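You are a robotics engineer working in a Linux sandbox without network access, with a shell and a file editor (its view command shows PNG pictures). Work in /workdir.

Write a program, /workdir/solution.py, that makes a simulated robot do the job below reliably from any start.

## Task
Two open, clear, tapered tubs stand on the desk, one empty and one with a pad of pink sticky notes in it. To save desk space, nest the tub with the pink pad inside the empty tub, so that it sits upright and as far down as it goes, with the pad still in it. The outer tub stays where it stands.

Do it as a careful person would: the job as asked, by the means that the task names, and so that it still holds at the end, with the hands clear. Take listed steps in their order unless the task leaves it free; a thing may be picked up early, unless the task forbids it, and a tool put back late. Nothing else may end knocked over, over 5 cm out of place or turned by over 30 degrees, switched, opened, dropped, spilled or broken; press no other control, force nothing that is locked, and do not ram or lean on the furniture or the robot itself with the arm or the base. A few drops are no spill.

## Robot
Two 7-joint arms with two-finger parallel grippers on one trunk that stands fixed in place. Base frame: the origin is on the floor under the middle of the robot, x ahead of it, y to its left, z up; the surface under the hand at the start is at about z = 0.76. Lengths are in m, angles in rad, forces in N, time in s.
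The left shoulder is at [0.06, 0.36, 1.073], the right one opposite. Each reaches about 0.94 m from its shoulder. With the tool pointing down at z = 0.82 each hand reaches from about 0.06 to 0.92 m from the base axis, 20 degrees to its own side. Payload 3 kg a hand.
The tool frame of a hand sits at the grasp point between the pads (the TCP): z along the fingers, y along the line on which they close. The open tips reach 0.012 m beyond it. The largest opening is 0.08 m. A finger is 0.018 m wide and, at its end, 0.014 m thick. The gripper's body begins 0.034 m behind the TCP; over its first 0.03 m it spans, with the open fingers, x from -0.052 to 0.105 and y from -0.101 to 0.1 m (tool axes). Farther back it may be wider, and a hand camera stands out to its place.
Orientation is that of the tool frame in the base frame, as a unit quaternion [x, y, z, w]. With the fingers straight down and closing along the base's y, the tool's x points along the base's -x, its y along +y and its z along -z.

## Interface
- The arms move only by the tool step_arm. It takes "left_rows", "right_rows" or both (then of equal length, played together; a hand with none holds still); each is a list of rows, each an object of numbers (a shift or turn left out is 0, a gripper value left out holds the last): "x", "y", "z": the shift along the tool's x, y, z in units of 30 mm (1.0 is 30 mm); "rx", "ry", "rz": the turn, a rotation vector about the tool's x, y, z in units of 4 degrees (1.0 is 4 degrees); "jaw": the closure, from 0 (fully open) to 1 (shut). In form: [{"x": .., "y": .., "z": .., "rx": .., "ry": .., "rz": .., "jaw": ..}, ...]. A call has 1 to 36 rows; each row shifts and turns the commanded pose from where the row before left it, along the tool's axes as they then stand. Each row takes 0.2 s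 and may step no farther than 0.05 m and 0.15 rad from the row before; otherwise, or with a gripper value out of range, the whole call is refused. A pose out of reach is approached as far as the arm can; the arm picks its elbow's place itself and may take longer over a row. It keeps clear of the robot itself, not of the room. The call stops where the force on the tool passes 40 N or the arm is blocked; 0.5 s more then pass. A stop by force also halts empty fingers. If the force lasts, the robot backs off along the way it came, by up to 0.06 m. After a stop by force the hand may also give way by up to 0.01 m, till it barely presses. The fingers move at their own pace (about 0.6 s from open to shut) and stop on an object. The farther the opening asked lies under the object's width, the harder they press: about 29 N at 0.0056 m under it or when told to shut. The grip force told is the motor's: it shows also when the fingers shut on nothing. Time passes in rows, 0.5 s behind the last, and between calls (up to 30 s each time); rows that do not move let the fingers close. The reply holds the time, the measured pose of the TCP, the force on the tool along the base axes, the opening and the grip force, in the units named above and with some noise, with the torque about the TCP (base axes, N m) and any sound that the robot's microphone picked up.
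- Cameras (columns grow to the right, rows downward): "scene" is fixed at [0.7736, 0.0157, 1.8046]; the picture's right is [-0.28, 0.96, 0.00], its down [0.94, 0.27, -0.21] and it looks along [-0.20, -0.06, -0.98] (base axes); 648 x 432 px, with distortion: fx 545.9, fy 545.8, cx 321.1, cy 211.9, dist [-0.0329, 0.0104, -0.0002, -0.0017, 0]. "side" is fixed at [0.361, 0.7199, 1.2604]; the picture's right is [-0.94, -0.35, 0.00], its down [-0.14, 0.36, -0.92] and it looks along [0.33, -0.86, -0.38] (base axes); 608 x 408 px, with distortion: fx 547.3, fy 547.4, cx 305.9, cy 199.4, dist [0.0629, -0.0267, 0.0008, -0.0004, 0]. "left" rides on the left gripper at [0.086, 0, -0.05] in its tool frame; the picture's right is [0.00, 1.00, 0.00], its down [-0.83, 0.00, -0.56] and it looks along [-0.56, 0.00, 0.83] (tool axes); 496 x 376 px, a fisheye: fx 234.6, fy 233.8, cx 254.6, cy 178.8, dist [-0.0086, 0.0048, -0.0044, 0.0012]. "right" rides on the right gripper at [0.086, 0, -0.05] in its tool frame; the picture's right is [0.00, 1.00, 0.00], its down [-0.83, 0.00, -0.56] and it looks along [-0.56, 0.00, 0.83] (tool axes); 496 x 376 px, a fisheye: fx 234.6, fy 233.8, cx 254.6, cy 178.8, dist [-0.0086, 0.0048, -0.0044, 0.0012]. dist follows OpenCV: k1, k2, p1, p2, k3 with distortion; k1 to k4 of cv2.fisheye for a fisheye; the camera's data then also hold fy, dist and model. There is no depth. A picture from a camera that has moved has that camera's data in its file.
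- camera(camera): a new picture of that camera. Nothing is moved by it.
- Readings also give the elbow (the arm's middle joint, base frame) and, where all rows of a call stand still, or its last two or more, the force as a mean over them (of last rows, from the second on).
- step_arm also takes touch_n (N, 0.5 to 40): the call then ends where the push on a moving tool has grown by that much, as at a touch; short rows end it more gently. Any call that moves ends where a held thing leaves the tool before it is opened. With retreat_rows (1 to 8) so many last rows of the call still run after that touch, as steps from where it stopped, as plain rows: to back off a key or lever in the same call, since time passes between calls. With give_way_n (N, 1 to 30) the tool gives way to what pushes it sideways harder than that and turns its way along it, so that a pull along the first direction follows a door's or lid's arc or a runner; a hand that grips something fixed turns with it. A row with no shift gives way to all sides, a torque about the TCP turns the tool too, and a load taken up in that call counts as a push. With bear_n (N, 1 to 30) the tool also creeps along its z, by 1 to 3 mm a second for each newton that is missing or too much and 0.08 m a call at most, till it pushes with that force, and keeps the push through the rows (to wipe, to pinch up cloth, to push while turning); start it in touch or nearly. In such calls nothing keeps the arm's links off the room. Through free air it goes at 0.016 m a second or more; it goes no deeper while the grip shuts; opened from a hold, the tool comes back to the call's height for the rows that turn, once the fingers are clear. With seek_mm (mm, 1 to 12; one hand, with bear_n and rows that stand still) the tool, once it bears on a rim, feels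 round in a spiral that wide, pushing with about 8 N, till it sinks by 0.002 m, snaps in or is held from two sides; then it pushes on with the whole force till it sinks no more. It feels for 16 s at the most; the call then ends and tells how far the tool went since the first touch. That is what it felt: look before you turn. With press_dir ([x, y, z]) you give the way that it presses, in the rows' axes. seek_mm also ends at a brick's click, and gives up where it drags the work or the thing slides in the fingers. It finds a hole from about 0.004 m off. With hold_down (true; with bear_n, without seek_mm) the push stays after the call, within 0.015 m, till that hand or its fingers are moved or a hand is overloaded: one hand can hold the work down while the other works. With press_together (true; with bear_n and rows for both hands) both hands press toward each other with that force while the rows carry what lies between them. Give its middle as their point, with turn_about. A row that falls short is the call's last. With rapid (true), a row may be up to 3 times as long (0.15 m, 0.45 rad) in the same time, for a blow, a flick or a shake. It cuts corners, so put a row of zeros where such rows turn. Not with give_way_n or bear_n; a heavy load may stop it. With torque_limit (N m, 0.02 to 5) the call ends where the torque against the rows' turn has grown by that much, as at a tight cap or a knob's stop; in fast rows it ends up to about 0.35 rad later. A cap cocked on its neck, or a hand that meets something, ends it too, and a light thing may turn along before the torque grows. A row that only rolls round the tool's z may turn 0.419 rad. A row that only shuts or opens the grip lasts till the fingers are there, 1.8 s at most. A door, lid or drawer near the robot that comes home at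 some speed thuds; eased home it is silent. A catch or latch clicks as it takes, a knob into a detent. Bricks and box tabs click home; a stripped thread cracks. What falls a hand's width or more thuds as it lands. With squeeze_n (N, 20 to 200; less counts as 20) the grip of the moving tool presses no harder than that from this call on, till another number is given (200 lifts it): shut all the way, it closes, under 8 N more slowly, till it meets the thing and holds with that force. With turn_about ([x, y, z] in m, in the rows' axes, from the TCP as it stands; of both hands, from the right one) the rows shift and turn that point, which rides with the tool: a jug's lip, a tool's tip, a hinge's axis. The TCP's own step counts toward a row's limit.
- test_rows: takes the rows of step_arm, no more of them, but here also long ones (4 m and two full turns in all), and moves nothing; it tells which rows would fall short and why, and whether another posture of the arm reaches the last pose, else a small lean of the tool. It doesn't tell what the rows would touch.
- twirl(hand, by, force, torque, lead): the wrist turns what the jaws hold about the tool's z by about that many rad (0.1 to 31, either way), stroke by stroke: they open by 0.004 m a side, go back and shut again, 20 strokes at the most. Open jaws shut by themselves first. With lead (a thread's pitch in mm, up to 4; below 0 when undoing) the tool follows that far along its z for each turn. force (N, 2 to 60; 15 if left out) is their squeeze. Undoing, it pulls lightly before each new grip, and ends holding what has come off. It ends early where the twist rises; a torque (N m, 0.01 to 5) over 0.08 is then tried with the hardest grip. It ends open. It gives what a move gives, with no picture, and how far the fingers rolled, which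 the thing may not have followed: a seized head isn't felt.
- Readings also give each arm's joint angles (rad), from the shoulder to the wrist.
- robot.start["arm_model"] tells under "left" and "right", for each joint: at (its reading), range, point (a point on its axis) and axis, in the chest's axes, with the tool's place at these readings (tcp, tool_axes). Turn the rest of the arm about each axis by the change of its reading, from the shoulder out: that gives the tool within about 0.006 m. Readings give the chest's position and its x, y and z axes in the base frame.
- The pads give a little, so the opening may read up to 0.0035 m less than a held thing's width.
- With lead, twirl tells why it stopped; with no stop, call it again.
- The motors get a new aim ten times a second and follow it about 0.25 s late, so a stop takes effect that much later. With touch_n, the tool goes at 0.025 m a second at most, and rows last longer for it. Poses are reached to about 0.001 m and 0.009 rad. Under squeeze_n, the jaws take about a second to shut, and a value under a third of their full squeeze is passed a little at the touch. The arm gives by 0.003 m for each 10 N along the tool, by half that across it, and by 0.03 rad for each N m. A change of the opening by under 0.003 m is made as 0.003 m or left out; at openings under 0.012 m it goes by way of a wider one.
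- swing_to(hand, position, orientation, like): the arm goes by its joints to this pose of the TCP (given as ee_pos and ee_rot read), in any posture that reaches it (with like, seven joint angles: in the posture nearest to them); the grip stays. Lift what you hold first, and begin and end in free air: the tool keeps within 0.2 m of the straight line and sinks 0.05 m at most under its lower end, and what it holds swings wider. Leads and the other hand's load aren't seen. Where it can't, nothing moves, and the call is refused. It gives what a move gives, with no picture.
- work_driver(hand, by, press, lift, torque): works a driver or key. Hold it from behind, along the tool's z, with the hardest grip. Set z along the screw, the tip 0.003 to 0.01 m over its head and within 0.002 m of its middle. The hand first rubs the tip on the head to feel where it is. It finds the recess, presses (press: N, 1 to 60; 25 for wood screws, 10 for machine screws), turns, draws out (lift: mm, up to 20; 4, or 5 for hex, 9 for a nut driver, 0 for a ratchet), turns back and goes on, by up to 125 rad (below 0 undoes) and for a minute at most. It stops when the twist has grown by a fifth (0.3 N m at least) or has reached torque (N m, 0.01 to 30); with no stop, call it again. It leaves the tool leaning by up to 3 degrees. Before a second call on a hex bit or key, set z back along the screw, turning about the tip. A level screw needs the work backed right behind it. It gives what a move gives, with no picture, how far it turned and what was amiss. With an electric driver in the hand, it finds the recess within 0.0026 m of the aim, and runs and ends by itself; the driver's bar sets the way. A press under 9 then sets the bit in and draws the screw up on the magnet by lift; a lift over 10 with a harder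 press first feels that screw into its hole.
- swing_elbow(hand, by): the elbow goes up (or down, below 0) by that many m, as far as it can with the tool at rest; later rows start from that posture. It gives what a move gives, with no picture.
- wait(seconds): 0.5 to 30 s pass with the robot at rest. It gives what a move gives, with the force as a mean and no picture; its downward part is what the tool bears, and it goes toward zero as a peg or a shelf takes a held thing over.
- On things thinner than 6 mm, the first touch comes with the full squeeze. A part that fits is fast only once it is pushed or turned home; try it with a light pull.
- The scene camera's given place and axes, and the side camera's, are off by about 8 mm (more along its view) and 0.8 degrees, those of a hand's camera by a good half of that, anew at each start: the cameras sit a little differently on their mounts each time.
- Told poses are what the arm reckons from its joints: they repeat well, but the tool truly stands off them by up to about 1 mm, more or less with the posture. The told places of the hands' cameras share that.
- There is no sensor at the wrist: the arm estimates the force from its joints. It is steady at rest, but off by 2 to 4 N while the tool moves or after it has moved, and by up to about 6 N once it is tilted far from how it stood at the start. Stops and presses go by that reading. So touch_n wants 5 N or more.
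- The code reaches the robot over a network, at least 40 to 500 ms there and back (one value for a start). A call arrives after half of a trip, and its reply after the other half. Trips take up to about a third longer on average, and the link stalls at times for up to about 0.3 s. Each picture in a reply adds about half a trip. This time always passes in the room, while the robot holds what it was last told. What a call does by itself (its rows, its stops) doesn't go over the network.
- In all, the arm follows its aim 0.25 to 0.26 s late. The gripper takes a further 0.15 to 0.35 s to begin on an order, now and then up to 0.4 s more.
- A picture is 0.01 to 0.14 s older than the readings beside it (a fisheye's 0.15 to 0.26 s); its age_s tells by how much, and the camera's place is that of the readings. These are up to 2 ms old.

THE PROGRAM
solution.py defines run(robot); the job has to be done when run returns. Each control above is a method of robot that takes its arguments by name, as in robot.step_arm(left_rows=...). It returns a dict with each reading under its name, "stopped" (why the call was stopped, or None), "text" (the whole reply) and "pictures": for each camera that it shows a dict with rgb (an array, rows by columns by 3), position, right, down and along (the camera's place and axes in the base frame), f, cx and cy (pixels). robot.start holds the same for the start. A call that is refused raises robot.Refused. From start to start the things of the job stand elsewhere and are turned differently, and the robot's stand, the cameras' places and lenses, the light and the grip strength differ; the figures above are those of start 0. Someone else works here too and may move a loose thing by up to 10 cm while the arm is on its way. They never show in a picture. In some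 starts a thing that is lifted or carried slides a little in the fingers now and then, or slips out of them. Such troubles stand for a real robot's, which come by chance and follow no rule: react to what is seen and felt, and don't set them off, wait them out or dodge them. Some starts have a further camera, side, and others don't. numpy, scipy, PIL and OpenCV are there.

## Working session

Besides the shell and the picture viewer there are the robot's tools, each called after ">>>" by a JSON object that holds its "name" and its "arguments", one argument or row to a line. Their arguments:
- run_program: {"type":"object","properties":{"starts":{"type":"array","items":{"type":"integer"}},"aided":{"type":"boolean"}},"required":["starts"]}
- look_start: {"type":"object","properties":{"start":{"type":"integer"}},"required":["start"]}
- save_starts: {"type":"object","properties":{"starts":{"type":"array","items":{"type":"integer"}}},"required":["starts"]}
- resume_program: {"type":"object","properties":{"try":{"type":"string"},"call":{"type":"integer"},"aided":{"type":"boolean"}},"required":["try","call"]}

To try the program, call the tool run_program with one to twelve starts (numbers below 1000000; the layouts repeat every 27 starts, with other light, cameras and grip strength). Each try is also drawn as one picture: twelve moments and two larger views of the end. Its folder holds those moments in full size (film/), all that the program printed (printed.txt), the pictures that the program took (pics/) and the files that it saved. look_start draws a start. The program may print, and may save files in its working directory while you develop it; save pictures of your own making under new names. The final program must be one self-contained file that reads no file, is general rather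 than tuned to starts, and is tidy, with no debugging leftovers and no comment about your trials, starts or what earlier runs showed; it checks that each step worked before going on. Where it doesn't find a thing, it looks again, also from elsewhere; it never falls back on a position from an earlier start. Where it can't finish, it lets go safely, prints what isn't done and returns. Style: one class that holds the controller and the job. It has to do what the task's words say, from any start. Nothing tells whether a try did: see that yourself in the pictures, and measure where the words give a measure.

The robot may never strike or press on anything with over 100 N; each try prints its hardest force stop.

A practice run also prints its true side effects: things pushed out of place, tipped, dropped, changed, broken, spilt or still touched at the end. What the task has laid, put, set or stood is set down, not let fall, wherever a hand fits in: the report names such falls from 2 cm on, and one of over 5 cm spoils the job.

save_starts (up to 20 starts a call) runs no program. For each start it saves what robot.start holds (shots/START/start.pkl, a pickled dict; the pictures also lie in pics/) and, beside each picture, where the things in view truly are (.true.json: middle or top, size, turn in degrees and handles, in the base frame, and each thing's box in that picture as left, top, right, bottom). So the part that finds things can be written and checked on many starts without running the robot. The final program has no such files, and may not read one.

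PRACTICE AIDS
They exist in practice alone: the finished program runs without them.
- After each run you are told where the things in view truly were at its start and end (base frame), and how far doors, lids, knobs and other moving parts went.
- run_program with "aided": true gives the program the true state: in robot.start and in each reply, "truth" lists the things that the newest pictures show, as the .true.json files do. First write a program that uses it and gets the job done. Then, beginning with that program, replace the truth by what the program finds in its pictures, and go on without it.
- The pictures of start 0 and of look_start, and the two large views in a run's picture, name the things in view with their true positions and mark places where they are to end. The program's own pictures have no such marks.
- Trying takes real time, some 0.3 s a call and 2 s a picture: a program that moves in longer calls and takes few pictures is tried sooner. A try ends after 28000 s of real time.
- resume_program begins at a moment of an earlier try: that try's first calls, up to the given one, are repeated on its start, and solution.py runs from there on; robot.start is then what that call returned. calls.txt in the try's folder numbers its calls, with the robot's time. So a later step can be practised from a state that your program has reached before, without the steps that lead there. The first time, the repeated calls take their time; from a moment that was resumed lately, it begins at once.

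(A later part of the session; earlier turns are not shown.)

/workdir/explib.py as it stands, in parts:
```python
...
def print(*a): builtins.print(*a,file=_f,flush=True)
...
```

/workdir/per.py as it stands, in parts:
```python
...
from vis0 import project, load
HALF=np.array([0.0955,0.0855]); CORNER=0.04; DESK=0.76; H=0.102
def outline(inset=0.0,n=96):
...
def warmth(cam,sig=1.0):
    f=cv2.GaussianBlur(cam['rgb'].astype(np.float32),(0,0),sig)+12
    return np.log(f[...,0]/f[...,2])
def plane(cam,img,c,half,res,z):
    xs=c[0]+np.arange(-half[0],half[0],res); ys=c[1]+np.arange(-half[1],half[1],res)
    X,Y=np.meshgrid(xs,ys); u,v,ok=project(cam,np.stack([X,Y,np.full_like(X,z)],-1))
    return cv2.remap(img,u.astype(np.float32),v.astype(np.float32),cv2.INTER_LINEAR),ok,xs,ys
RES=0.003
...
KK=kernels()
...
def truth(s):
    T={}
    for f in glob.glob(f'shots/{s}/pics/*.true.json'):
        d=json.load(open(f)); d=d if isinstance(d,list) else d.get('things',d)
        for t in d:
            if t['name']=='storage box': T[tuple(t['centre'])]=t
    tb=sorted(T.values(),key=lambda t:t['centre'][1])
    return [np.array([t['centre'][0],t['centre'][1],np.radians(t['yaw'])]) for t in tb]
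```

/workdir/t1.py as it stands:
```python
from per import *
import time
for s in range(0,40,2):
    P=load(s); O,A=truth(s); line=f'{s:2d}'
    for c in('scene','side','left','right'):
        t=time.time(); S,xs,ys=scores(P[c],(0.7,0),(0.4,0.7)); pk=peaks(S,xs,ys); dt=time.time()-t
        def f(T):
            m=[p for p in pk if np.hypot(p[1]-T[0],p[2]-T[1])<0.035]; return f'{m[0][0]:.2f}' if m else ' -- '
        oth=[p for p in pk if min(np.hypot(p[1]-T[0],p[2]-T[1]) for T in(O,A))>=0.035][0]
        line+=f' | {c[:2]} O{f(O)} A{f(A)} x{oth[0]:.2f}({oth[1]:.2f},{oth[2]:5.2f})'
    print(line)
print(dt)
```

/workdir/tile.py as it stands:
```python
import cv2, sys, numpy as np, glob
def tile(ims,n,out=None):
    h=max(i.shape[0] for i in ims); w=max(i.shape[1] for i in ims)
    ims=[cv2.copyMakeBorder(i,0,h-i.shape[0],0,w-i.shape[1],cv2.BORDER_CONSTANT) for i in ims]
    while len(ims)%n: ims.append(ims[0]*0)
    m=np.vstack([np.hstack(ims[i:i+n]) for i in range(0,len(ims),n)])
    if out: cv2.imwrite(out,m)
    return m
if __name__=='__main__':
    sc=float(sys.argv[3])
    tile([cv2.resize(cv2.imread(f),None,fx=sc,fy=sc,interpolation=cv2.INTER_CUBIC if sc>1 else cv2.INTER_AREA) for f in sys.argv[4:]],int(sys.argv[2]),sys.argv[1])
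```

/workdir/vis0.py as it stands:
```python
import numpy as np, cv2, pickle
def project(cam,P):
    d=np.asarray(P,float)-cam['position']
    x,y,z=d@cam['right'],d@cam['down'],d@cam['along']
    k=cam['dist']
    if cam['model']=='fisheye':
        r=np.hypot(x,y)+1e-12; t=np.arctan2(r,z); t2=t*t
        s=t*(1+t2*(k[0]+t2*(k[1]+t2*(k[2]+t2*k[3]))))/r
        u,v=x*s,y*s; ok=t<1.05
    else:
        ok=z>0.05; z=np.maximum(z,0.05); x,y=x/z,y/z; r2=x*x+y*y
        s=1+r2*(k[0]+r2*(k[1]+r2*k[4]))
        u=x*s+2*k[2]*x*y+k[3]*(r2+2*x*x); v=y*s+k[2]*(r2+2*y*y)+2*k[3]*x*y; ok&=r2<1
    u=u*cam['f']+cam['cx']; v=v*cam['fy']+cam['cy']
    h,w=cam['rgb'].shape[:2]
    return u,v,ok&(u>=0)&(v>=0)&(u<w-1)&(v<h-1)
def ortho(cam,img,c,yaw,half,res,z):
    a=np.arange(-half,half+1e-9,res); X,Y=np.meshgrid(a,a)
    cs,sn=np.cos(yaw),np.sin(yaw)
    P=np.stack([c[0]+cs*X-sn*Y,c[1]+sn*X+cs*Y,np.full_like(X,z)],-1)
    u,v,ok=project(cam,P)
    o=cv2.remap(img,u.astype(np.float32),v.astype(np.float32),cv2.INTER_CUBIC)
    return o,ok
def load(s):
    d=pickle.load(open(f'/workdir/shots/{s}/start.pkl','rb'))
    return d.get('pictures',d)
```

```bash
cd /workdir; cat >> per.py <<'E'
def scores(cam,c,half,z=0.857,soft=0.02,cut=0.33):
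    o,ok,xs,ys=plane(cam,warmth(cam),c,half,RES,z)
    if ok.sum()<500: return np.zeros((len(KK),)+ok.shape),xs,ys
    cnt,e=np.histogram(o[ok],np.arange(-0.5,1.5,0.02)); desk=e[np.convolve(cnt,np.ones(5),'same').argmax()]
    ok=ok&(o>desk-cut)
    gy,gx=np.gradient(cv2.GaussianBlur(o,(0,0),0.7)); ok=cv2.erode(ok.astype(np.uint8),np.ones((5,5)))
    n=ok/(np.hypot(gx,gy)+soft); gx=(gx*n).astype(np.float32); gy=(gy*n).astype(np.float32)
    S=np.stack([cv2.filter2D(gx,-1,kx,borderType=cv2.BORDER_CONSTANT)+cv2.filter2D(gy,-1,ky,borderType=cv2.BORDER_CONSTANT) for a,kx,ky in KK])
    return S,xs,ys
E
sed -i 's/range(0,40,2)/range(1,40,2)/' t1.py; python t1.py
```

```text
 1 | sc O0.73 A0.67 x0.36(0.40,-0.34) | si O0.44 A --  x0.50(0.84,-0.46) | le O0.52 A0.54 x0.33(0.91,-0.16) | ri O0.63 A0.40 x0.39(0.93,-0.19)
 3 | sc O0.65 A0.62 x0.39(0.42,-0.41) | si O0.41 A0.33 x0.42(0.84,-0.25) | le O --  A0.48 x0.38(0.87,-0.03) | ri O0.64 A0.42 x0.36(0.92,-0.24)
 5 | sc O0.71 A0.66 x0.34(0.89,-0.18) | si O0.38 A --  x0.59(0.70,-0.41) | le O --  A0.52 x0.33(0.77,-0.46) | ri O0.72 A0.47 x0.39(0.81,-0.02)
 7 | sc O0.64 A0.67 x0.37(0.36, 0.03) | si O0.34 A0.39 x0.40(0.77,-0.21) | le O0.38 A0.60 x0.38(0.76, 0.57) | ri O0.36 A --  x0.34(0.85,-0.23)
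 9 | sc O0.67 A0.64 x0.34(0.44, 0.03) | si O0.42 A0.36 x0.43(0.75,-0.10) | le O --  A0.56 x0.31(0.83,-0.08) | ri O0.48 A0.40 x0.36(0.82,-0.14)
11 | sc O0.65 A0.58 x0.38(0.43,-0.04) | si O --  A0.54 x0.49(0.88,-0.36) | le O0.44 A0.57 x0.33(0.83,-0.08) | ri O0.63 A --  x0.37(0.77,-0.59)
13 | sc O0.67 A0.60 x0.40(0.47,-0.16) | si O0.39 A0.37 x0.43(0.81,-0.12) | le O0.55 A0.63 x0.37(0.86, 0.03) | ri O0.36 A0.38 x0.35(0.40,-0.62)
15 | sc O0.56 A0.66 x0.33(0.83,-0.20) | si O0.45 A0.36 x0.45(0.65, 0.28) | le O0.57 A0.55 x0.37(0.76,-0.45) | ri O0.63 A0.34 x0.33(0.83,-0.14)
17 | sc O0.70 A0.59 x0.34(0.92,-0.25) | si O --  A --  x0.45(0.79,-0.39) | le O0.37 A0.62 x0.34(0.85, 0.03) | ri O0.61 A0.38 x0.39(0.85,-0.19)
19 | sc O0.48 A0.54 x0.33(0.91,-0.22) | si O --  A0.41 x0.38(0.94,-0.05) | le O --  A0.52 x0.36(0.61, 0.06) | ri O0.69 A0.44 x0.39(0.82,-0.02)
21 | sc O0.71 A0.67 x0.38(0.46,-0.02) | si O --  A0.34 x0.39(0.81,-0.13) | le O0.44 A0.43 x0.34(0.84,-0.42) | ri O0.41 A0.34 x0.37(0.89,-0.13)
23 | sc O0.60 A0.64 x0.35(0.86,-0.24) | si O --  A0.50 x0.45(0.88,-0.47) | le O0.51 A0.62 x0.37(0.79, 0.01) | ri O0.72 A0.35 x0.35(0.81,-0.07)
25 | sc O0.63 A0.61 x0.36(0.43,-0.27) | si O --  A0.40 x0.54(0.74,-0.43) | le O --  A0.60 x0.33(0.83,-0.23) | ri O0.63 A0.38 x0.38(0.83,-0.24)
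27 | sc O0.62 A0.65 x0.39(0.48,-0.38) | si O0.51 A0.38 x0.41(1.00, 0.21) | le O0.49 A0.56 x0.35(0.89, 0.07) | ri O0.62 A0.47 x0.40(0.89,-0.57)
29 | sc O0.65 A0.64 x0.34(0.42,-0.29) | si O0.35 A0.44 x0.31(1.04,-0.10) | le O0.52 A0.55 x0.40(0.85,-0.50) | ri O --  A0.37 x0.34(0.48,-0.59)
31 | sc O0.70 A0.55 x0.35(0.86,-0.19) | si O --  A0.34 x0.53(0.78,-0.43) | le O0.36 A0.64 x0.35(0.83,-0.15) | ri O0.73 A0.48 x0.35(0.81,-0.02)
33 | sc O0.72 A0.67 x0.40(0.41, 0.05) | si O0.38 A --  x0.46(0.85,-0.08) | le O0.41 A0.51 x0.34(0.86,-0.13) | ri O0.67 A0.46 x0.37(0.41,-0.58)
35 | sc O0.55 A0.57 x0.43(0.44,-0.20) | si O --  A --  x0.56(0.78,-0.45) | le O0.33 A0.60 x0.35(0.93,-0.26) | ri O0.42 A0.47 x0.31(0.66,-0.18)
37 | sc O0.70 A0.69 x0.39(0.38, 0.21) | si O0.35 A --  x0.43(0.79,-0.13) | le O0.40 A0.51 x0.33(0.77,-0.54) | ri O0.58 A0.29 x0.36(0.82,-0.24)
39 | sc O0.70 A0.69 x0.38(0.43,-0.11) | si O0.32 A --  x0.59(0.77,-0.41) | le O --  A --  x0.54(0.82,-0.55) | ri O0.48 A0.43 x0.36(0.84,-0.07)
0.39449119567871094
```

```bash
cd /workdir; cat >> per.py <<'E'
def frame(p,R=None):
    T=np.eye(4); T[:3,3]=p
    if R is not None: T[:3,:3]=R.as_matrix()
    return T
def upright(x,y,z,a): return frame([x,y,z],Rot.from_euler('z',a))
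def app(T,P): return P@T[:3,:3].T+T[:3,3]
SK=np.array([[0.0,0.091],[0.0015,0.100]])
def rim_edges(eye,SK=SK):
    """eye in tub frame (origin bottom centre). points, outward normals"""
    q,n=outline(); n3=np.c_[n,np.zeros(len(n))]
    out=((eye[:2]-q)*n).sum(1)
    slope=[( -d-out)/(eye[2]-z) for d,z in SK]
    k=np.argmax(slope,0)
    return np.c_[q-n*SK[k,0][:,None],SK[k,1]],n3
PAD=0.038; PADH=0.010
def pad_edges(eye):
    s=np.linspace(-0.85,0.85,12)*PAD; P=[];N=[]
    for n in np.array([[1,0,0],[0,1,0],[-1,0,0],[0,-1,0.]]):
        t=np.cross([0,0,1],n); P.append(n*PAD+s[:,None]*t+[0,0,0 if eye@n>PAD else PADH]); N.append(np.tile(n,(len(s),1)))
    return np.vstack(P),np.vstack(N)
def pinkness(cam,sig=1.0):
    f=np.log(cv2.GaussianBlur(cam['rgb'].astype(np.float32),(0,0),sig)+12)
    return (f[...,0]+f[...,2])/2-f[...,1]
def pix(cam,P):
    u,v,ok=project(cam,P); return np.stack([u,v],-1),ok
def nudge(T,x):
    T=T.copy(); T[:3,:3]=Rot.from_rotvec(x[3:]).as_matrix()@T[:3,:3]; T[:3,3]+=x[:3]; return T
def fit(cam,img,T,edges,sigma,spans=(12,8,5,3,3),floor=0.012,keep=None):
    """img rises outward across the edge"""
    total=np.zeros(6)
    for span in spans:
        P,N=edges(app(np.linalg.inv(T),cam['position']))
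        uv,ok=pix(cam,app(T,P))
        if keep is not None: ok=ok&keep(uv)
        tg=pix(cam,app(T,P+0.001*np.cross([0,0,1],N)))[0]-uv; L=np.linalg.norm(tg,axis=1,keepdims=True); tg/=L
        nr=np.stack([tg[:,1],-tg[:,0]],1); nr*=np.sign((nr*(pix(cam,app(T,P+0.001*N))[0]-uv)).sum(1,keepdims=True))
        s=np.arange(-span-1,span+1.01,0.5); a=np.linspace(-3,3,7)
        G=(uv[:,None,None]+s[None,:,None,None]*nr[:,None,None]+a[None,None,:,None]*(tg*L)[:,None,None]).astype(np.float32)
        prof=cv2.remap(img,G[...,0].reshape(len(P),-1),G[...,1].reshape(len(P),-1),cv2.INTER_LINEAR).reshape(G.shape[:3]).mean(2)
        g=(prof[:,4:]-prof[:,:-4])/2; s=s[2:-2]
        k=np.argmax(g*np.exp(-0.5*(s/span)**2),1); r=np.arange(len(P))
        w=np.maximum(g-0.5*g[r,k][:,None],0)*(abs(s-s[k][:,None])<=2.5); off=(w*s).sum(1)/(w.sum(1)+1e-9)
        st=np.clip(g[r,k]/floor-0.5,0,1)*ok
        J=np.stack([((pix(cam,app(nudge(T,e*1e-4),P))[0]-uv)*nr).sum(1)/1e-4 for e in np.eye(6)],1)
        x=np.zeros(6); W0=np.diag(1/np.square(sigma))
        for c in (span,span/2,span/3,span/4,span/4):
            res=off-J@x; w=st/(1+(res/c)**2)**2/0.7**2
            x=np.linalg.solve(J.T@(J*w[:,None])+W0,J.T@(w*off)-W0@total)
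        T=nudge(T,x); total+=x
    res=off-J@x; good=(abs(res)<1.5)&(st>0.5)
    return T,dict(support=good.mean(),seen=ok.mean(),res=res,st=st,uv=uv,nr=nr,off=off,g=g[r,k],good=good,cov=np.linalg.inv(J.T@(J*w[:,None])+W0),ok=ok)
def tubs_of(p):
    tb=sorted([t for t in p['truth'] if t['name']=='storage box'],key=lambda t:(t['centre'][2],t['centre'][1]))
    return tb
def tT(t): return upright(t['centre'][0],t['centre'][1],t['centre'][2]-0.051,np.radians(t['yaw']))
def tool(p):
    h=p['cam']; return frame(p['read'][h+'_ee_pos'],Rot.from_quat(p['read'][h+'_ee_rot']))
def draw(p,infos,sc=1):
    im=cv2.resize(cv2.cvtColor(p['rgb'],cv2.COLOR_RGB2BGR),None,fx=sc,fy=sc,interpolation=cv2.INTER_CUBIC)
    for i in infos:
        for q,n,o,g,ok in zip(i['uv'],i['nr'],i['off'],i['good'],i['ok']):
            if ok: cv2.circle(im,tuple(np.round(((q+n*o+0.5)*sc-0.5)*8).astype(int)),10,(0,255,0) if g else (0,0,255),-1,cv2.LINE_AA,3)
    return im
def runs(pat='0[01]*'):
    for r in sorted(glob.glob(f'runs/{pat}/log.pkl')):
        if r.split('/')[1][:3] in('009','010','011'): yield r.split('/')[1],pickle.load(open(r,'rb'))
E
cat > t3.py <<'E'
from per import *
from tile import tile
np.set_printoptions(precision=1,suppress=True,linewidth=170)
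ims=[]; RR=[]
for name,L in runs():
    line=name[2:].replace('_start',':').ljust(5)
    for tag,idx in(('pre',1),('preO',0)):
        p=[p for p in L if p['tag']==tag]
        if not p: continue
        p=p[0]; T0=tT(tubs_of(p)[idx])
        T,i=fit(p,warmth(p),T0,rim_edges,[.02,.02,.01,.03,.03,.1])
        C=tool(p); ax=C[:3,0]; ax=np.array([ax,np.cross([0,0,-1],ax),[0,0,-1]])
        d=ax@(app(T,np.array([0,0,0.1]))-app(T0,np.array([0,0,0.1])))*1e3; r=ax@np.degrees(Rot.from_matrix(T[:3,:3]@T0[:3,:3].T).as_rotvec())
        line+=f' | {tag} '+' '.join(f'{v:5.1f}' for v in np.r_[d,r])+f' s{i["support"]:.2f} r{np.std(i["res"][i["good"]]):.2f} g{np.median(i["g"]):.3f}'
        ims.append(draw(p,[i])[:290,170:470])
    print(line)
tile(ims[:20],5,'v/a.png')
E
python t3.py
```

```text
9:1   | pre   4.2   5.1  -3.8  -1.0  -0.1  -0.5 s0.76 r0.40 g0.031 | preO   4.3   4.1  -5.0  -0.5  -0.2   0.0 s0.82 r0.53 g0.055
9:12  | pre   1.0   2.1  -3.2  -0.5  -0.5   0.2 s0.77 r0.45 g0.025 | preO   0.3   3.6  -1.4   0.7  -0.9  -0.2 s0.88 r0.53 g0.027
9:13  | pre   0.6   5.6  -3.0  -0.5  -0.3  -0.5 s0.72 r0.40 g0.025 | preO   1.0   5.4  -3.3   0.9  -0.3  -0.5 s0.91 r0.66 g0.042
9:14  | pre   0.3  -1.6  -2.9   0.3   0.0  -0.4 s0.88 r0.45 g0.041 | preO   0.8  -1.0  -4.0  -0.4   0.1  -0.3 s0.91 r0.52 g0.046
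9:17  | pre  -0.7  -4.2  -1.0   0.3   0.3  -0.2 s0.89 r0.50 g0.031 | preO  -1.3  -3.3  -0.4   0.2   0.1   0.2 s0.90 r0.51 g0.041
9:2   | pre   0.6   0.7  -6.9  -0.6   0.3   0.1 s0.76 r0.50 g0.028 | preO   0.2   1.2  -6.6  -0.1   0.4  -0.3 s0.86 r0.51 g0.033
9:21  | pre   4.3   0.1   2.5  -0.4   0.3  -0.1 s0.79 r0.58 g0.033 | preO   5.7  -0.7   2.1   0.0  -0.7  -0.2 s0.91 r0.55 g0.052
9:22  | pre  -4.0  -1.5  -0.3  -0.4   0.8  -0.1 s0.89 r0.46 g0.036 | preO  -4.0  -1.7   0.8  -0.6  -0.2   0.2 s0.89 r0.50 g0.030
9:24  | pre   3.1  -5.0  -3.9  -0.6   0.1   0.5 s0.79 r0.51 g0.030 | preO   2.9  -5.1  -5.1   1.0  -0.2   0.9 s0.94 r0.56 g0.052
9:28  | pre   1.6   2.0  -2.6  -0.8  -0.1  -0.2 s0.75 r0.51 g0.024 | preO   1.2   1.4  -4.6   0.4  -0.8   0.4 s0.93 r0.62 g0.052
9:33  | pre  -2.4   0.0   4.1  -0.5   0.6  -0.1 s0.75 r0.44 g0.032 | preO  -0.6   0.2   4.0  -0.6  -1.1   0.2 s0.85 r0.58 g0.047
9:8   | pre -10.1   0.8   5.7  -0.2   3.6  -0.5 s0.86 r0.56 g0.034 | preO -10.0   2.7   8.6  -1.4   0.2  -0.5 s0.60 r0.52 g0.031
0:12  | pre   1.0  -2.3   3.6   0.8  -0.0   0.1 s0.86 r0.43 g0.034 | preO   1.6  -0.6   2.5  -0.6   0.5   0.2 s0.81 r0.56 g0.043
0:13  | pre   0.3   5.1  -3.1  -0.4  -0.3  -0.4 s0.74 r0.52 g0.024 | preO   1.0   5.1  -3.4   0.8  -0.3  -0.4 s0.88 r0.62 g0.037
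0:24  | pre   3.1  -5.2  -3.8  -0.5  -0.2   0.7 s0.74 r0.44 g0.036 | preO   3.6  -5.5  -5.0   0.5  -0.4   1.0 s0.88 r0.56 g0.051
0:28  | pre   1.4   1.3  -2.6  -0.8  -0.3   0.3 s0.72 r0.48 g0.027 | preO   1.4   0.4  -5.0   0.2  -0.7   0.5 s0.85 r0.54 g0.050
0:33  | pre  -0.1  -1.4   5.0  -1.1   0.3   0.2 s0.68 r0.45 g0.033 | preO  -0.7   0.5   4.4  -0.4  -0.7   0.1 s0.84 r0.65 g0.047
1:1   | pre   4.0   4.5  -3.8  -1.1  -0.1  -0.4 s0.75 r0.43 g0.031 | preO   3.9   3.8  -5.0  -0.4  -0.1   0.1 s0.84 r0.61 g0.053
1:2   | pre   0.4   0.2  -6.1  -1.0  -0.1   0.4 s0.74 r0.50 g0.035 | preO  -0.1   0.5  -7.2  -0.2   1.0  -0.0 s0.84 r0.55 g0.031
1:34  | pre  -0.1  -2.3  -2.6   0.8  -0.2   0.3 s0.84 r0.44 g0.033 | preO  -0.0  -2.6  -2.8   0.8   0.4   0.7 s0.77 r0.55 g0.024
1:8   | pre -10.1   0.8   7.9  -0.3   2.1  -0.3 s0.86 r0.52 g0.034 | preO  -9.9   2.8   9.8   0.2  -0.8  -0.5 s0.60 r0.53 g0.037
```

View /workdir/v/a.png

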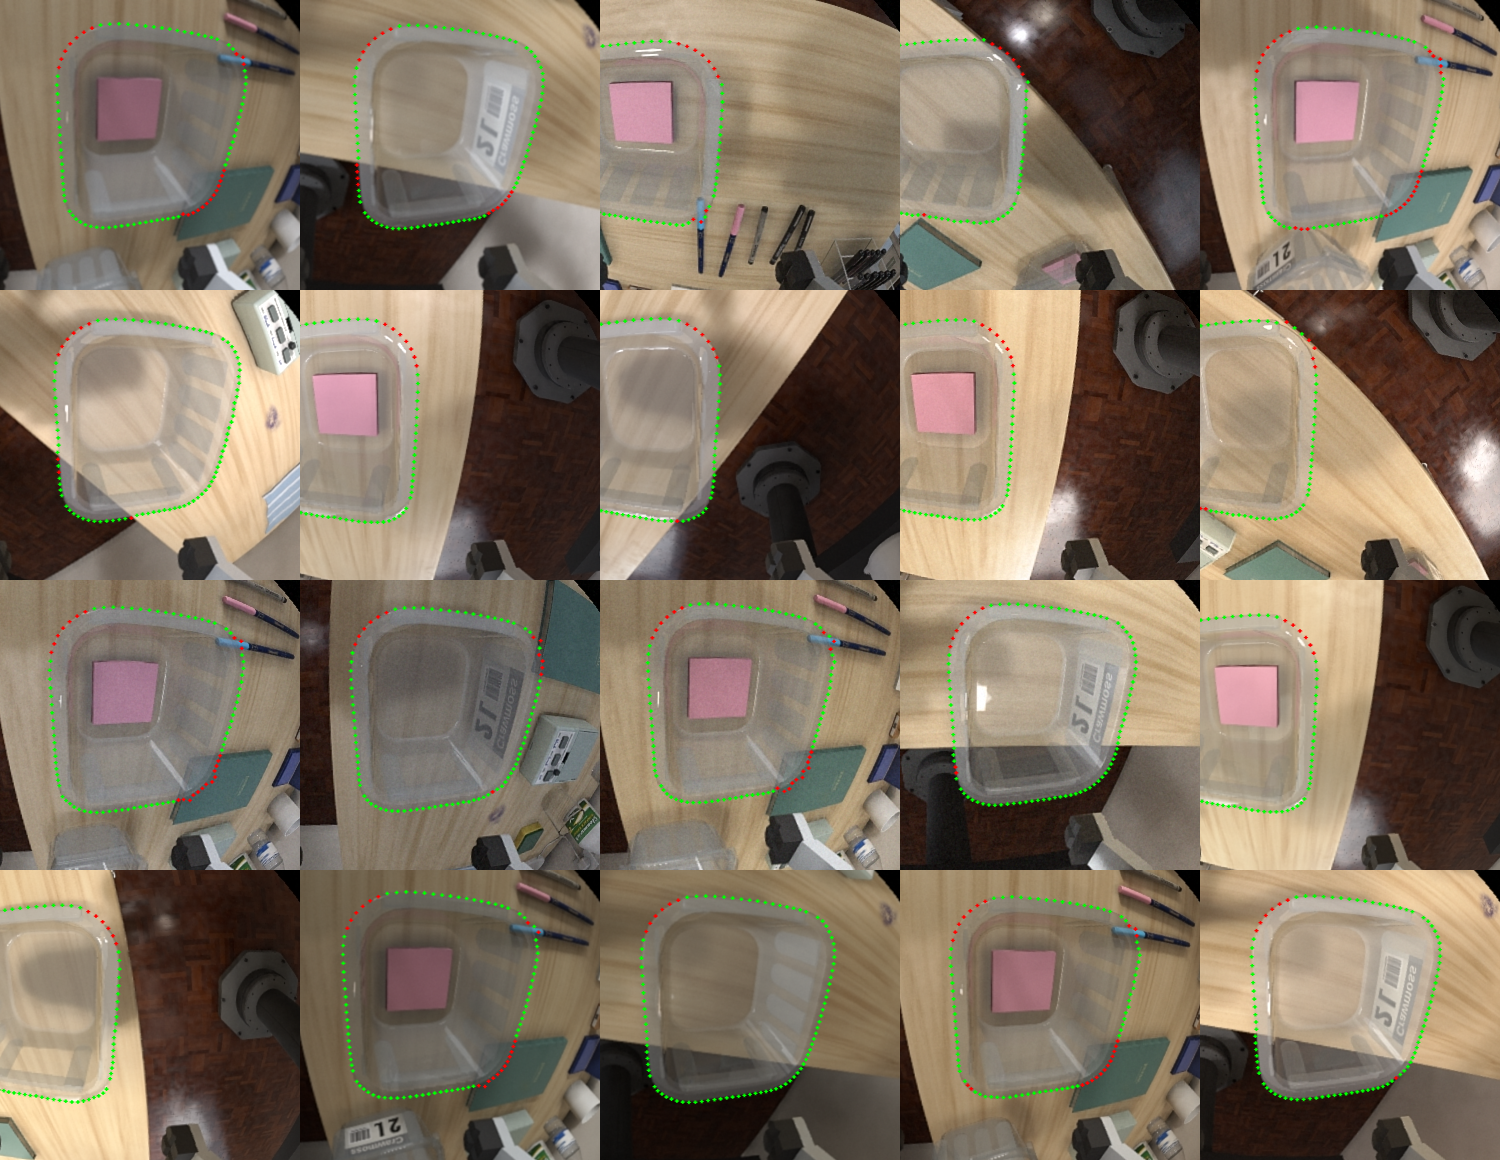

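```bash
cd /workdir; cat > t4.py <<'E'
from per import *
import per
from scipy.optimize import least_squares
np.set_printoptions(precision=1,suppress=True,linewidth=190)
D=[]
for name,L in runs():
    for tag,idx in(('pre',1),('preO',0),('viewA',1),('viewO',0)):
        p=[p for p in L if p['tag']==tag]
        if not p: continue
        p=p[0]; T0=tT(tubs_of(p)[idx])
        T,i=fit(p,warmth(p),T0,rim_edges,[.02,.02,.01,.03,.03,.1],spans=(12,8,5,5,5))
        eye=app(np.linalg.inv(T),p['position']); P,N=rim_edges(eye)
        sc=((pix(p,app(T,P+0.001*N))[0]-pix(p,app(T,P))[0])*i['nr']).sum(1)
        r=np.where((i['st']>0.8)&(abs(i['res'])<4),i['res']/sc,np.nan)
        q,n=outline(); out=((eye[:2]-q)*n).sum(1)/(eye[2]-0.096)
        D.append((tag,r,out))
r=np.array([d[1] for d in D]); o=np.array([d[2] for d in D])
print('by index (rows = halves)'); m=np.nanmedian(r,0); print(m[:48]); print(m[48:])
q,n=outline(); print(np.degrees(np.arctan2(n[:48,1],n[:48,0])).round())
for lo in np.arange(-1.4,0.4,0.2):
    k=(o>lo)&(o<lo+0.2); flat=(np.abs(n).max(1)>0.99)[None]
    print(round(lo,1),k.sum(),'short %.2f long %.2f corner %.2f'%(np.nanmedian(r[k&(abs(n[:,0])>0.99)[None]]),np.nanmedian(r[k&(abs(n[:,1])>0.99)[None]]),np.nanmedian(r[k&~flat])))
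E
python t4.py 2>&1 | grep -v -i warn
```

```text
  return np.nanmean(a, axis, out=out, keepdims=keepdims)
by index (rows = halves)
[ 0.1  0.2  0.3  0.3  0.4  0.3  0.4  0.3  0.3  0.3  0.2  0.3  0.2 -0.1 -0.3 -0.8 -1.1 -1.6 -1.7 -1.5 -1.2 -0.9 -0.3  0.2  0.3  0.2  0.2  0.1  0.   0.1  0.2  0.2  0.1  0.2  0.3  0.4  0.5
  0.3  0.1 -0.3 -0.7 -1.1 -0.8 -0.7 -1.1 -0.8 -0.8 -0.2]
[ 0.3  0.5  0.5  0.5  0.6  0.5  0.4  0.4  0.3  0.2  0.2  0.3  0.2 -0.5 -0.9 -1.1 -1.1 -1.3 -1.4 -1.6 -1.3 -0.7 -0.3  0.1  0.2  0.2  0.2  0.2  0.2  0.2  0.2  0.2  0.2  0.1  0.2  0.2  0.2
  0.2 -0.1 -0.5 -1.  -0.9 -1.4 -1.3 -1.2 -0.8 -0.8 -0.4]
[  0.   0.   0.   0.   0.   0.   0.   0.   0.   0.   0.   0.   0.   2.  11.  21.  31.  41.  51.  60.  70.  80.  90.  90.  90.  90.  90.  90.  90.  90.  90.  90.  90.  90.  90.  90.  90.
  90.  90.  97. 107. 116. 126. 136. 146. 156. 165. 175.]
-1.4 265 short 0.72 long nan corner -1.29
-1.2 1209 short 0.46 long 0.29 corner -0.67
-1.0 937 short 0.33 long 0.10 corner -0.82
-0.8 901 short 0.30 long 0.16 corner -0.75
-0.6 1186 short 0.44 long 0.34 corner -0.95
-0.4 629 short 0.29 long 0.34 corner -1.04
-0.2 1854 short 0.15 long 0.12 corner -1.11
-0.0 991 short 0.15 long 0.12 corner -2.14
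0.2 0 short nan long nan corner nan
```

```bash
cd /workdir; sed -i 's/CORNER=0.04;/CORNER=0.045;/' per.py; python t4.py 2>&1 | grep -v -i -e warn -e nanmean; python t3.py
```

```text
by index (rows = halves)
[-0.   0.   0.1  0.1  0.1  0.1  0.1  0.1  0.1 -0.   0.2  0.3 -0.2  0.   0.1  0.2 -0.  -0.  -0.1  0.  -0.1 -0.4 -0.2 -0.  -0.  -0.  -0.  -0.  -0.  -0.  -0.   0.  -0.   0.1  0.1  0.1  0.
 -0.2 -0.1 -0.1 -0.   0.2  0.3  0.3  0.2 -0.1  0.  -0.1]
[ 0.1  0.1  0.1  0.1  0.1  0.2  0.1  0.  -0.  -0.1 -0.   0.  -0.4 -0.3 -0.2  0.3  0.   0.2 -0.1 -0.  -0.  -0.2 -0.1  0.1  0.   0.   0.   0.1  0.1  0.1  0.1  0.   0.  -0.1  0.1  0.1  0.1
 -0.1 -0.3 -0.3 -0.1 -0.1  0.  -0.1  0.  -0.1 -0.3 -0.3]
[  0.   0.   0.   0.   0.   0.   0.   0.   0.   0.   0.   0.   4.  13.  21.  30.  38.  47.  56.  64.  73.  81.  90.  90.  90.  90.  90.  90.  90.  90.  90.  90.  90.  90.  90.  90.  90.
  90.  99. 107. 116. 124. 133. 141. 150. 159. 167. 176.]
-1.4 380 short 0.12 long nan corner 0.10
-1.2 1143 short 0.00 long -0.01 corner -0.35
-1.0 800 short -0.19 long -0.31 corner -0.15
-0.8 998 short -0.09 long -0.17 corner 0.17
-0.6 1106 short 0.17 long 0.27 corner -0.03
-0.4 680 short -0.21 long 0.09 corner -0.01
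-0.2 1710 short 0.03 long 0.06 corner 0.03
-0.0 1100 short 0.05 long 0.00 corner -0.18
0.2 0 short nan long nan corner nan
9:1   | pre   4.0   5.2  -5.2   0.1   0.7  -0.4 s0.85 r0.27 g0.031 | preO   4.1   4.0  -6.3   0.3   0.6   0.1 s0.99 r0.47 g0.055
9:12  | pre   0.9   2.0  -4.0  -0.9   0.3   0.4 s0.82 r0.34 g0.026 | preO   0.3   3.7  -3.4   0.0   0.1  -0.2 s0.94 r0.44 g0.026
9:13  | pre   0.5   5.6  -3.9   0.3   0.3  -0.4 s0.82 r0.24 g0.024 | preO   0.7   5.1  -5.6   1.4   0.5  -0.3 s0.96 r0.53 g0.041
9:14  | pre   0.3  -1.6  -3.6  -0.0   0.1  -0.4 s0.99 r0.45 g0.042 | preO   0.8  -1.0  -4.7  -0.7   0.3  -0.1 s0.97 r0.36 g0.047
9:17  | pre  -0.7  -4.2  -1.8  -0.1   0.5  -0.3 s0.98 r0.38 g0.032 | preO  -1.5  -3.3  -2.0  -0.5   0.8   0.2 s0.94 r0.36 g0.041
9:2   | pre   0.5   0.8  -8.0   0.3   0.9   0.2 s0.82 r0.27 g0.029 | preO   0.1   1.2  -7.8   0.6   0.9  -0.3 s0.94 r0.32 g0.033
9:21  | pre   4.3   0.2   1.9   0.3   0.5  -0.1 s0.85 r0.34 g0.032 | preO   5.5  -0.5   1.1   0.4  -0.2  -0.3 s0.97 r0.46 g0.054
9:22  | pre  -4.0  -1.5  -1.4  -1.0   1.0  -0.1 s0.96 r0.37 g0.036 | preO  -3.9  -1.7  -0.2  -0.7   0.3   0.2 s0.92 r0.42 g0.030
9:24  | pre   2.9  -4.8  -4.9   0.3   0.6   0.6 s0.85 r0.25 g0.032 | preO   2.8  -5.2  -5.8   1.2   0.1   1.0 s1.00 r0.34 g0.053
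9:28  | pre   1.5   2.0  -3.7  -0.1   0.5  -0.2 s0.84 r0.34 g0.025 | preO   1.1   1.2  -5.4   0.7  -0.3   0.5 s1.00 r0.34 g0.054
9:33  | pre  -2.5   0.1   3.3   0.2   1.0   0.0 s0.83 r0.26 g0.031 | preO  -0.8   0.3   2.5   0.3  -0.1   0.1 s0.95 r0.44 g0.048
9:8   | pre -10.0   0.9   5.0  -0.5   3.1  -0.8 s0.91 r0.45 g0.033 | preO  -9.9   2.8   8.9  -0.6  -0.3  -0.4 s0.73 r0.45 g0.035
0:12  | pre   0.8  -2.5   2.5  -0.1   0.5   0.0 s0.98 r0.36 g0.034 | preO   1.7  -0.6   1.9  -0.8   0.3   0.1 s0.92 r0.42 g0.045
0:13  | pre   0.1   5.3  -4.2   0.5   0.4  -0.4 s0.83 r0.31 g0.024 | preO   0.7   5.1  -5.3   1.3   0.6  -0.4 s0.96 r0.54 g0.038
0:24  | pre   2.8  -4.9  -4.8   0.4   0.5   0.7 s0.84 r0.29 g0.037 | preO   3.3  -5.2  -5.8   1.1   0.2   0.8 s0.99 r0.39 g0.053
0:28  | pre   1.2   1.7  -3.5  -0.1   0.2   0.2 s0.83 r0.38 g0.028 | preO   1.2   0.7  -5.8   0.7  -0.1   0.3 s1.00 r0.34 g0.051
0:33  | pre  -0.4  -1.0   3.7   0.0   0.9   0.3 s0.74 r0.36 g0.032 | preO  -0.9   0.8   3.3   0.2  -0.1  -0.0 s0.92 r0.44 g0.049
1:1   | pre   3.6   4.7  -5.1  -0.0   0.8  -0.4 s0.83 r0.28 g0.032 | preO   3.6   4.1  -6.1   0.5   0.7  -0.1 s0.99 r0.43 g0.054
1:2   | pre   0.1   0.7  -7.4   0.1   0.7   0.3 s0.84 r0.39 g0.035 | preO  -0.2   0.7  -8.0   0.2   1.3   0.1 s0.94 r0.32 g0.032
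1:34  | pre  -0.4  -2.6  -4.0  -0.3   0.5   0.3 s0.95 r0.47 g0.034 | preO  -0.1  -2.9  -4.5  -0.5   0.7   0.6 s0.84 r0.40 g0.024
1:8   | pre -10.1   0.8   7.1  -0.7   1.8  -0.5 s0.92 r0.42 g0.035 | preO -10.0   2.7   9.3  -0.6  -0.4  -0.5 s0.75 r0.47 g0.034
```

```bash
cd /workdir; cat > t5.py <<'E'
from per import *
from tile import tile
import sys
np.set_printoptions(precision=1,suppress=True,linewidth=170)
ims=[]
for name,L in runs('01[01]*'):
    print(name)
    ref=None
    for p in L:
        if p['cam'] not in('left','right') or p['tag'] not in('pre','open','shut','lift1','lift2','mid','peek','over','half','down','after'): continue
        pad=[t for t in p['truth'] if t['name']=='sticky notes'][0]
        tb=[t for t in tubs_of(p) if np.hypot(*(np.array(t['centre'][:2])-pad['centre'][:2]))<0.04][-1]
        C=tool(p)
        if ref is None or p['tag'] in('open','after'): T0=upright(*pad['centre'][:2],pad['centre'][2]-0.005,np.radians(pad['yaw']))
        else: T0=C@last
        T,i=fit(p,-pinkness(p),T0,pad_edges,[.02,.02,.02,.2,.2,.2],spans=(24,16,8,4,3,3)); last=np.linalg.inv(C)@T
        if p['tag']=='open' or ref is None: ref=last
        D=C@ref; ax=C[:3,0]; ax=np.array([ax,np.cross([0,0,-1],ax),[0,0,-1]])
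        r=ax@np.degrees(Rot.from_matrix(T[:3,:3]@D[:3,:3].T).as_rotvec())
        ab=ax@np.degrees(np.cross([0,0,1],T[:3,2]))
        d=ax@(app(T,np.array([0,0,0.005]))-pad['centre'])*1e3
        print(f'  {p["tag"]:6s} err',d,'rel rot',r,'abs',ab[:2],'true tilt',tb['tilt'],f's{i["support"]:.2f} r{np.std(i["res"][i["good"]]):.2f} g{np.median(i["g"]):.3f} w',p['read'][p['cam']+'_grip_width'])
        if p['tag'] in('open','over'):
            c=i['uv'].mean(0).astype(int); im=draw(p,[i],2); ims.append(im[max(0,2*c[1]-160):2*c[1]+160,max(0,2*c[0]-160):2*c[0]+160])
tile(ims[:15],5,'v/a.png')
E
python t5.py | head -62
```

```text
010_start12
  pre    err [ 0.9 -3.3  4.4] rel rot [-0.  0.  0.] abs [ 0.6 -0.1] true tilt 0 s1.00 r0.09 g0.055 w 0.08
  open   err [ 1.6 -3.4  5.2] rel rot [-0. -0.  0.] abs [-0.1  0. ] true tilt 0 s0.96 r0.19 g0.052 w 0.048
  shut   err [ 1.4 -2.8  5.6] rel rot [-0.8  0.1 -0.1] abs [-0.6  0.2] true tilt 0 s0.98 r0.28 g0.053 w 0.003
  lift1  err [ 1.4 -3.1  5.7] rel rot [-0.5  0.4  0.2] abs [-1.6  0.2] true tilt 2 s0.98 r0.20 g0.051 w 0.003
  lift2  err [22.4 28.1  5.1] rel rot [12.6 23.5  1.9] abs [11.3 22.4] true tilt 1 s0.23 r0.55 g0.003 w 0.0121
  mid    err [ 1.7 -3.2  6.3] rel rot [-5.5  0.9  3.8] abs [-5.4  0.7] true tilt 5 s1.00 r0.36 g0.054 w 0.0043
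  over   err [ 0.7 -2.4  6.9] rel rot [-4.8 -0.7  3.8] abs [-5.3 -1. ] true tilt 6 s0.96 r0.25 g0.049 w 0.0043
010_start13
  pre    err [ 0.3  5.  -2.9] rel rot [ 0.  0. -0.] abs [-0.1 -0.3] true tilt 0 s1.00 r0.06 g0.052 w 0.0799
  open   err [-1.   9.1  0.4] rel rot [0. 0. 0.] abs [ 1.8 -2.6] true tilt 0 s0.85 r0.34 g0.047 w 0.0481
  shut   err [-0.8  8.8  0. ] rel rot [ 0.5 -0.2  0.4] abs [ 2.3 -2.4] true tilt 0 s0.88 r0.28 g0.046 w 0.0031
  lift1  err [ 0.6  6.5 -1.6] rel rot [-1.4  1.2 -1.5] abs [ 1.1 -1.5] true tilt 1 s0.92 r0.22 g0.048 w 0.0031
  lift2  err [-0.9  6.8 -0.9] rel rot [-2.1  0.8 -1.7] abs [ 0.1 -2.1] true tilt 1 s0.94 r0.22 g0.050 w 0.0031
  mid    err [ 0.6  6.1 -1.8] rel rot [-1.4  1.3 -1.2] abs [ 0.8 -1.1] true tilt 1 s0.92 r0.20 g0.035 w 0.0031
  over   err [ 0.8  6.  -2.1] rel rot [-1.7  1.4 -1.9] abs [ 0.4 -1.3] true tilt 1 s0.90 r0.20 g0.034 w 0.0031
010_start24
  pre    err [ 3.6 -5.5 -3.7] rel rot [-0.  0.  0.] abs [0.3 0.2] true tilt 0 s1.00 r0.13 g0.052 w 0.0801
  open   err [ 2.9 -3.8 -2.5] rel rot [ 0. -0.  0.] abs [ 1.  -0.3] true tilt 0 s0.90 r0.20 g0.050 w 0.048
  shut   err [ 3.1 -4.2 -2.6] rel rot [ 0.3 -0.  -0.4] abs [ 1.  -0.3] true tilt 0 s0.94 r0.25 g0.051 w 0.0033
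  lift1  err [ 3.3 -3.5 -2.4] rel rot [ 0.4 -0.  -0.6] abs [ 2.  -0.7] true tilt 2 s1.00 r0.20 g0.050 w 0.0031
  lift2  err [ 2.2 -3.8 -0.9] rel rot [ 0.1 -0.3 -0.8] abs [ 0.9 -0.8] true tilt 1 s1.00 r0.20 g0.054 w 0.0031
  mid    err [ 2.7 -4.9 -1.8] rel rot [ 0.3  0.6 -0.5] abs [1.5 0.5] true tilt 1 s1.00 r0.14 g0.049 w 0.0031
  over   err [ 2.9 -4.5 -2.8] rel rot [ 0.1  0.2 -0.3] abs [1.3 0.2] true tilt 1 s1.00 r0.16 g0.046 w 0.0031
010_start28
  pre    err [ 1.8  1.9 -3. ] rel rot [ 0. -0.  0.] abs [ 0.  -0.9] true tilt 0 s1.00 r0.12 g0.053 w 0.0799
  open   err [ 1.2  1.7 -2.4] rel rot [-0.  0. -0.] abs [ 0.3 -0.7] true tilt 0 s0.98 r0.26 g0.051 w 0.048
  shut   err [ 1.4  2.5 -2.2] rel rot [ 0.7 -0.  -0. ] abs [ 0.4 -0.8] true tilt 0 s0.94 r0.25 g0.051 w 0.0031
  lift1  err [ 1.1  2.3 -2.4] rel rot [ 0.7  0.1 -0.4] abs [ 1.6 -0.9] true tilt 2 s1.00 r0.34 g0.050 w 0.0031
  lift2  err [ 1.6  2.4 -1.2] rel rot [5.4 0.  3. ] abs [ 6.1 -0.5] true tilt 6 s1.00 r0.19 g0.057 w 0.0043
  mid    err [ 0.8  2.3 -0.9] rel rot [5.4 0.6 2.9] abs [5.  0.4] true tilt 5 s1.00 r0.19 g0.049 w 0.0043
  over   err [ 1.3  1.6 -1.6] rel rot [5.5 0.7 3.2] abs [5.8 0.2] true tilt 6 s1.00 r0.21 g0.046 w 0.0045
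010_start33
  pre    err [ 0.6 -1.   5.3] rel rot [-0. -0. -0.] abs [0.3 0.3] true tilt 0 s1.00 r0.11 g0.054 w 0.0799
  open   err [-1.5  0.6  6.1] rel rot [0. 0. 0.] abs [ 0.5 -0.5] true tilt 0 s0.94 r0.23 g0.052 w 0.0481
  shut   err [-1.8  0.1  6.2] rel rot [ 0.4  0.2 -0.2] abs [ 0.5 -0.5] true tilt 0 s0.92 r0.27 g0.053 w 0.0029
  lift1  err [-1.8  0.4  6.2] rel rot [-0.1  0.2 -0.2] abs [ 0.6 -0.3] true tilt 1 s0.98 r0.23 g0.051 w 0.0029
  lift2  err [-1.4  1.   6.5] rel rot [8.3 0.2 0.2] abs [ 8.7 -0.2] true tilt 9 s1.00 r0.20 g0.055 w 0.0056
  mid    err [-1.5  0.6  5.8] rel rot [8.2 0.8 0.1] abs [8.1 1. ] true tilt 8 s1.00 r0.14 g0.048 w 0.0056
  over   err [-0.9 -0.5  5.1] rel rot [8.5 0.8 0.3] abs [8.7 0.2] true tilt 8 s1.00 r0.15 g0.045 w 0.0054
011_start1
  pre    err [ 5.1  5.  -4.6] rel rot [ 0. -0.  0.] abs [ 0.4 -0. ] true tilt 0 s1.00 r0.16 g0.049 w 0.0799
  open   err [ 2.5  8.2 -1.4] rel rot [-0.  0. -0.] abs [ 2.1 -1.3] true tilt 0 s0.79 r0.48 g0.046 w 0.0479
  shut   err [ 2.5  8.3 -1.3] rel rot [ 0.   0.  -0.2] abs [ 1.8 -1.1] true tilt 0 s0.81 r0.43 g0.045 w 0.0031
  lift1  err [ 3.9  4.8 -2.9] rel rot [-1.9  1.4 -1.4] abs [ 0.8 -0.4] true tilt 1 s0.94 r0.16 g0.048 w 0.0031
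  lift2  err [ 3.4  5.4 -1.6] rel rot [-2.3  0.8 -1.4] abs [-0.3 -0.7] true tilt 1 s0.98 r0.20 g0.049 w 0.0031
  mid    err [ 3.5  3.9 -2.6] rel rot [-1.7  1.9 -1.4] abs [-0.2  0.5] true tilt 0 s0.98 r0.17 g0.048 w 0.0031
  peek   err [ 2.9  4.4 -2.7] rel rot [-1.8  1.9 -1.1] abs [0.1 0.4] true tilt 1 s0.96 r0.17 g0.043 w 0.0031
  over   err [ 2.8  4.2 -2.7] rel rot [-1.5  2.1 -1. ] abs [0.5 0.2] true tilt 1 s0.96 r0.20 g0.043 w 0.0031
  half   err [ 3.2  3.7 -2.4] rel rot [-1.5  1.9 -1. ] abs [0.7 0.6] true tilt 1 s0.96 r0.21 g0.043 w 0.0031
  down   err [ 3.9  4.2 -2.4] rel rot [-1.4  2.  -1.1] abs [0.5 0.3] true tilt 1 s0.96 r0.23 g0.043 w 0.0031
  after  err [3.9 6.1 0.3] rel rot [-2.3  2.5 -1.5] abs [-0.2  0.8] true tilt 1 s1.00 r0.10 g0.048 w 0.0799
011_start2
  pre    err [ 1.1  0.7 -6.3] rel rot [-0.  0. -0.] abs [0.3 0.7] true tilt 0 s1.00 r0.11 g0.054 w 0.08
  open   err [-1.2  4.4 -3.1] rel rot [ 0. -0. -0.] abs [ 1.7 -1.6] true tilt 0 s0.90 r0.37 g0.038 w 0.048
  shut   err [-1.3  4.  -2.9] rel rot [-0.1 -0.1 -0.6] abs [ 1.5 -1.8] true tilt 0 s0.88 r0.36 g0.044 w 0.0027
  lift1  err [-0.4  1.6 -5.2] rel rot [-1.7  1.7 -2.3] abs [0.1 0.1] true tilt 0 s0.94 r0.24 g0.047 w 0.0027
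  lift2  err [-0.5  1.6 -4.5] rel rot [-2.   1.4 -2.2] abs [-0.8 -0.5] true tilt 0 s0.94 r0.20 g0.049 w 0.0027
  mid    err [ 0.2  1.7 -4.6] rel rot [-1.4  1.4 -2.2] abs [ 0.1 -0.2] true tilt 0 s0.90 r0.19 g0.046 w 0.0027
  peek   err [-0.2  2.1 -4. ] rel rot [-1.4  1.4 -1.7] abs [-0.1 -0. ] true tilt 0 s0.92 r0.21 g0.047 w 0.0027
  over   err [-0.7  1.4 -4.7] rel rot [-1.4  1.6 -1.9] abs [-0.   0.2] true tilt 0 s0.92 r0.24 g0.046 w 0.0027
  half   err [-0.   1.6 -4.4] rel rot [-1.3  1.7 -1.8] abs [0.  0.3] true tilt 0 s0.92 r0.19 g0.046 w 0.0027Exception ignored on flushing sys.stdout:
BrokenPipeError: [Errno 32] Broken pipe
```

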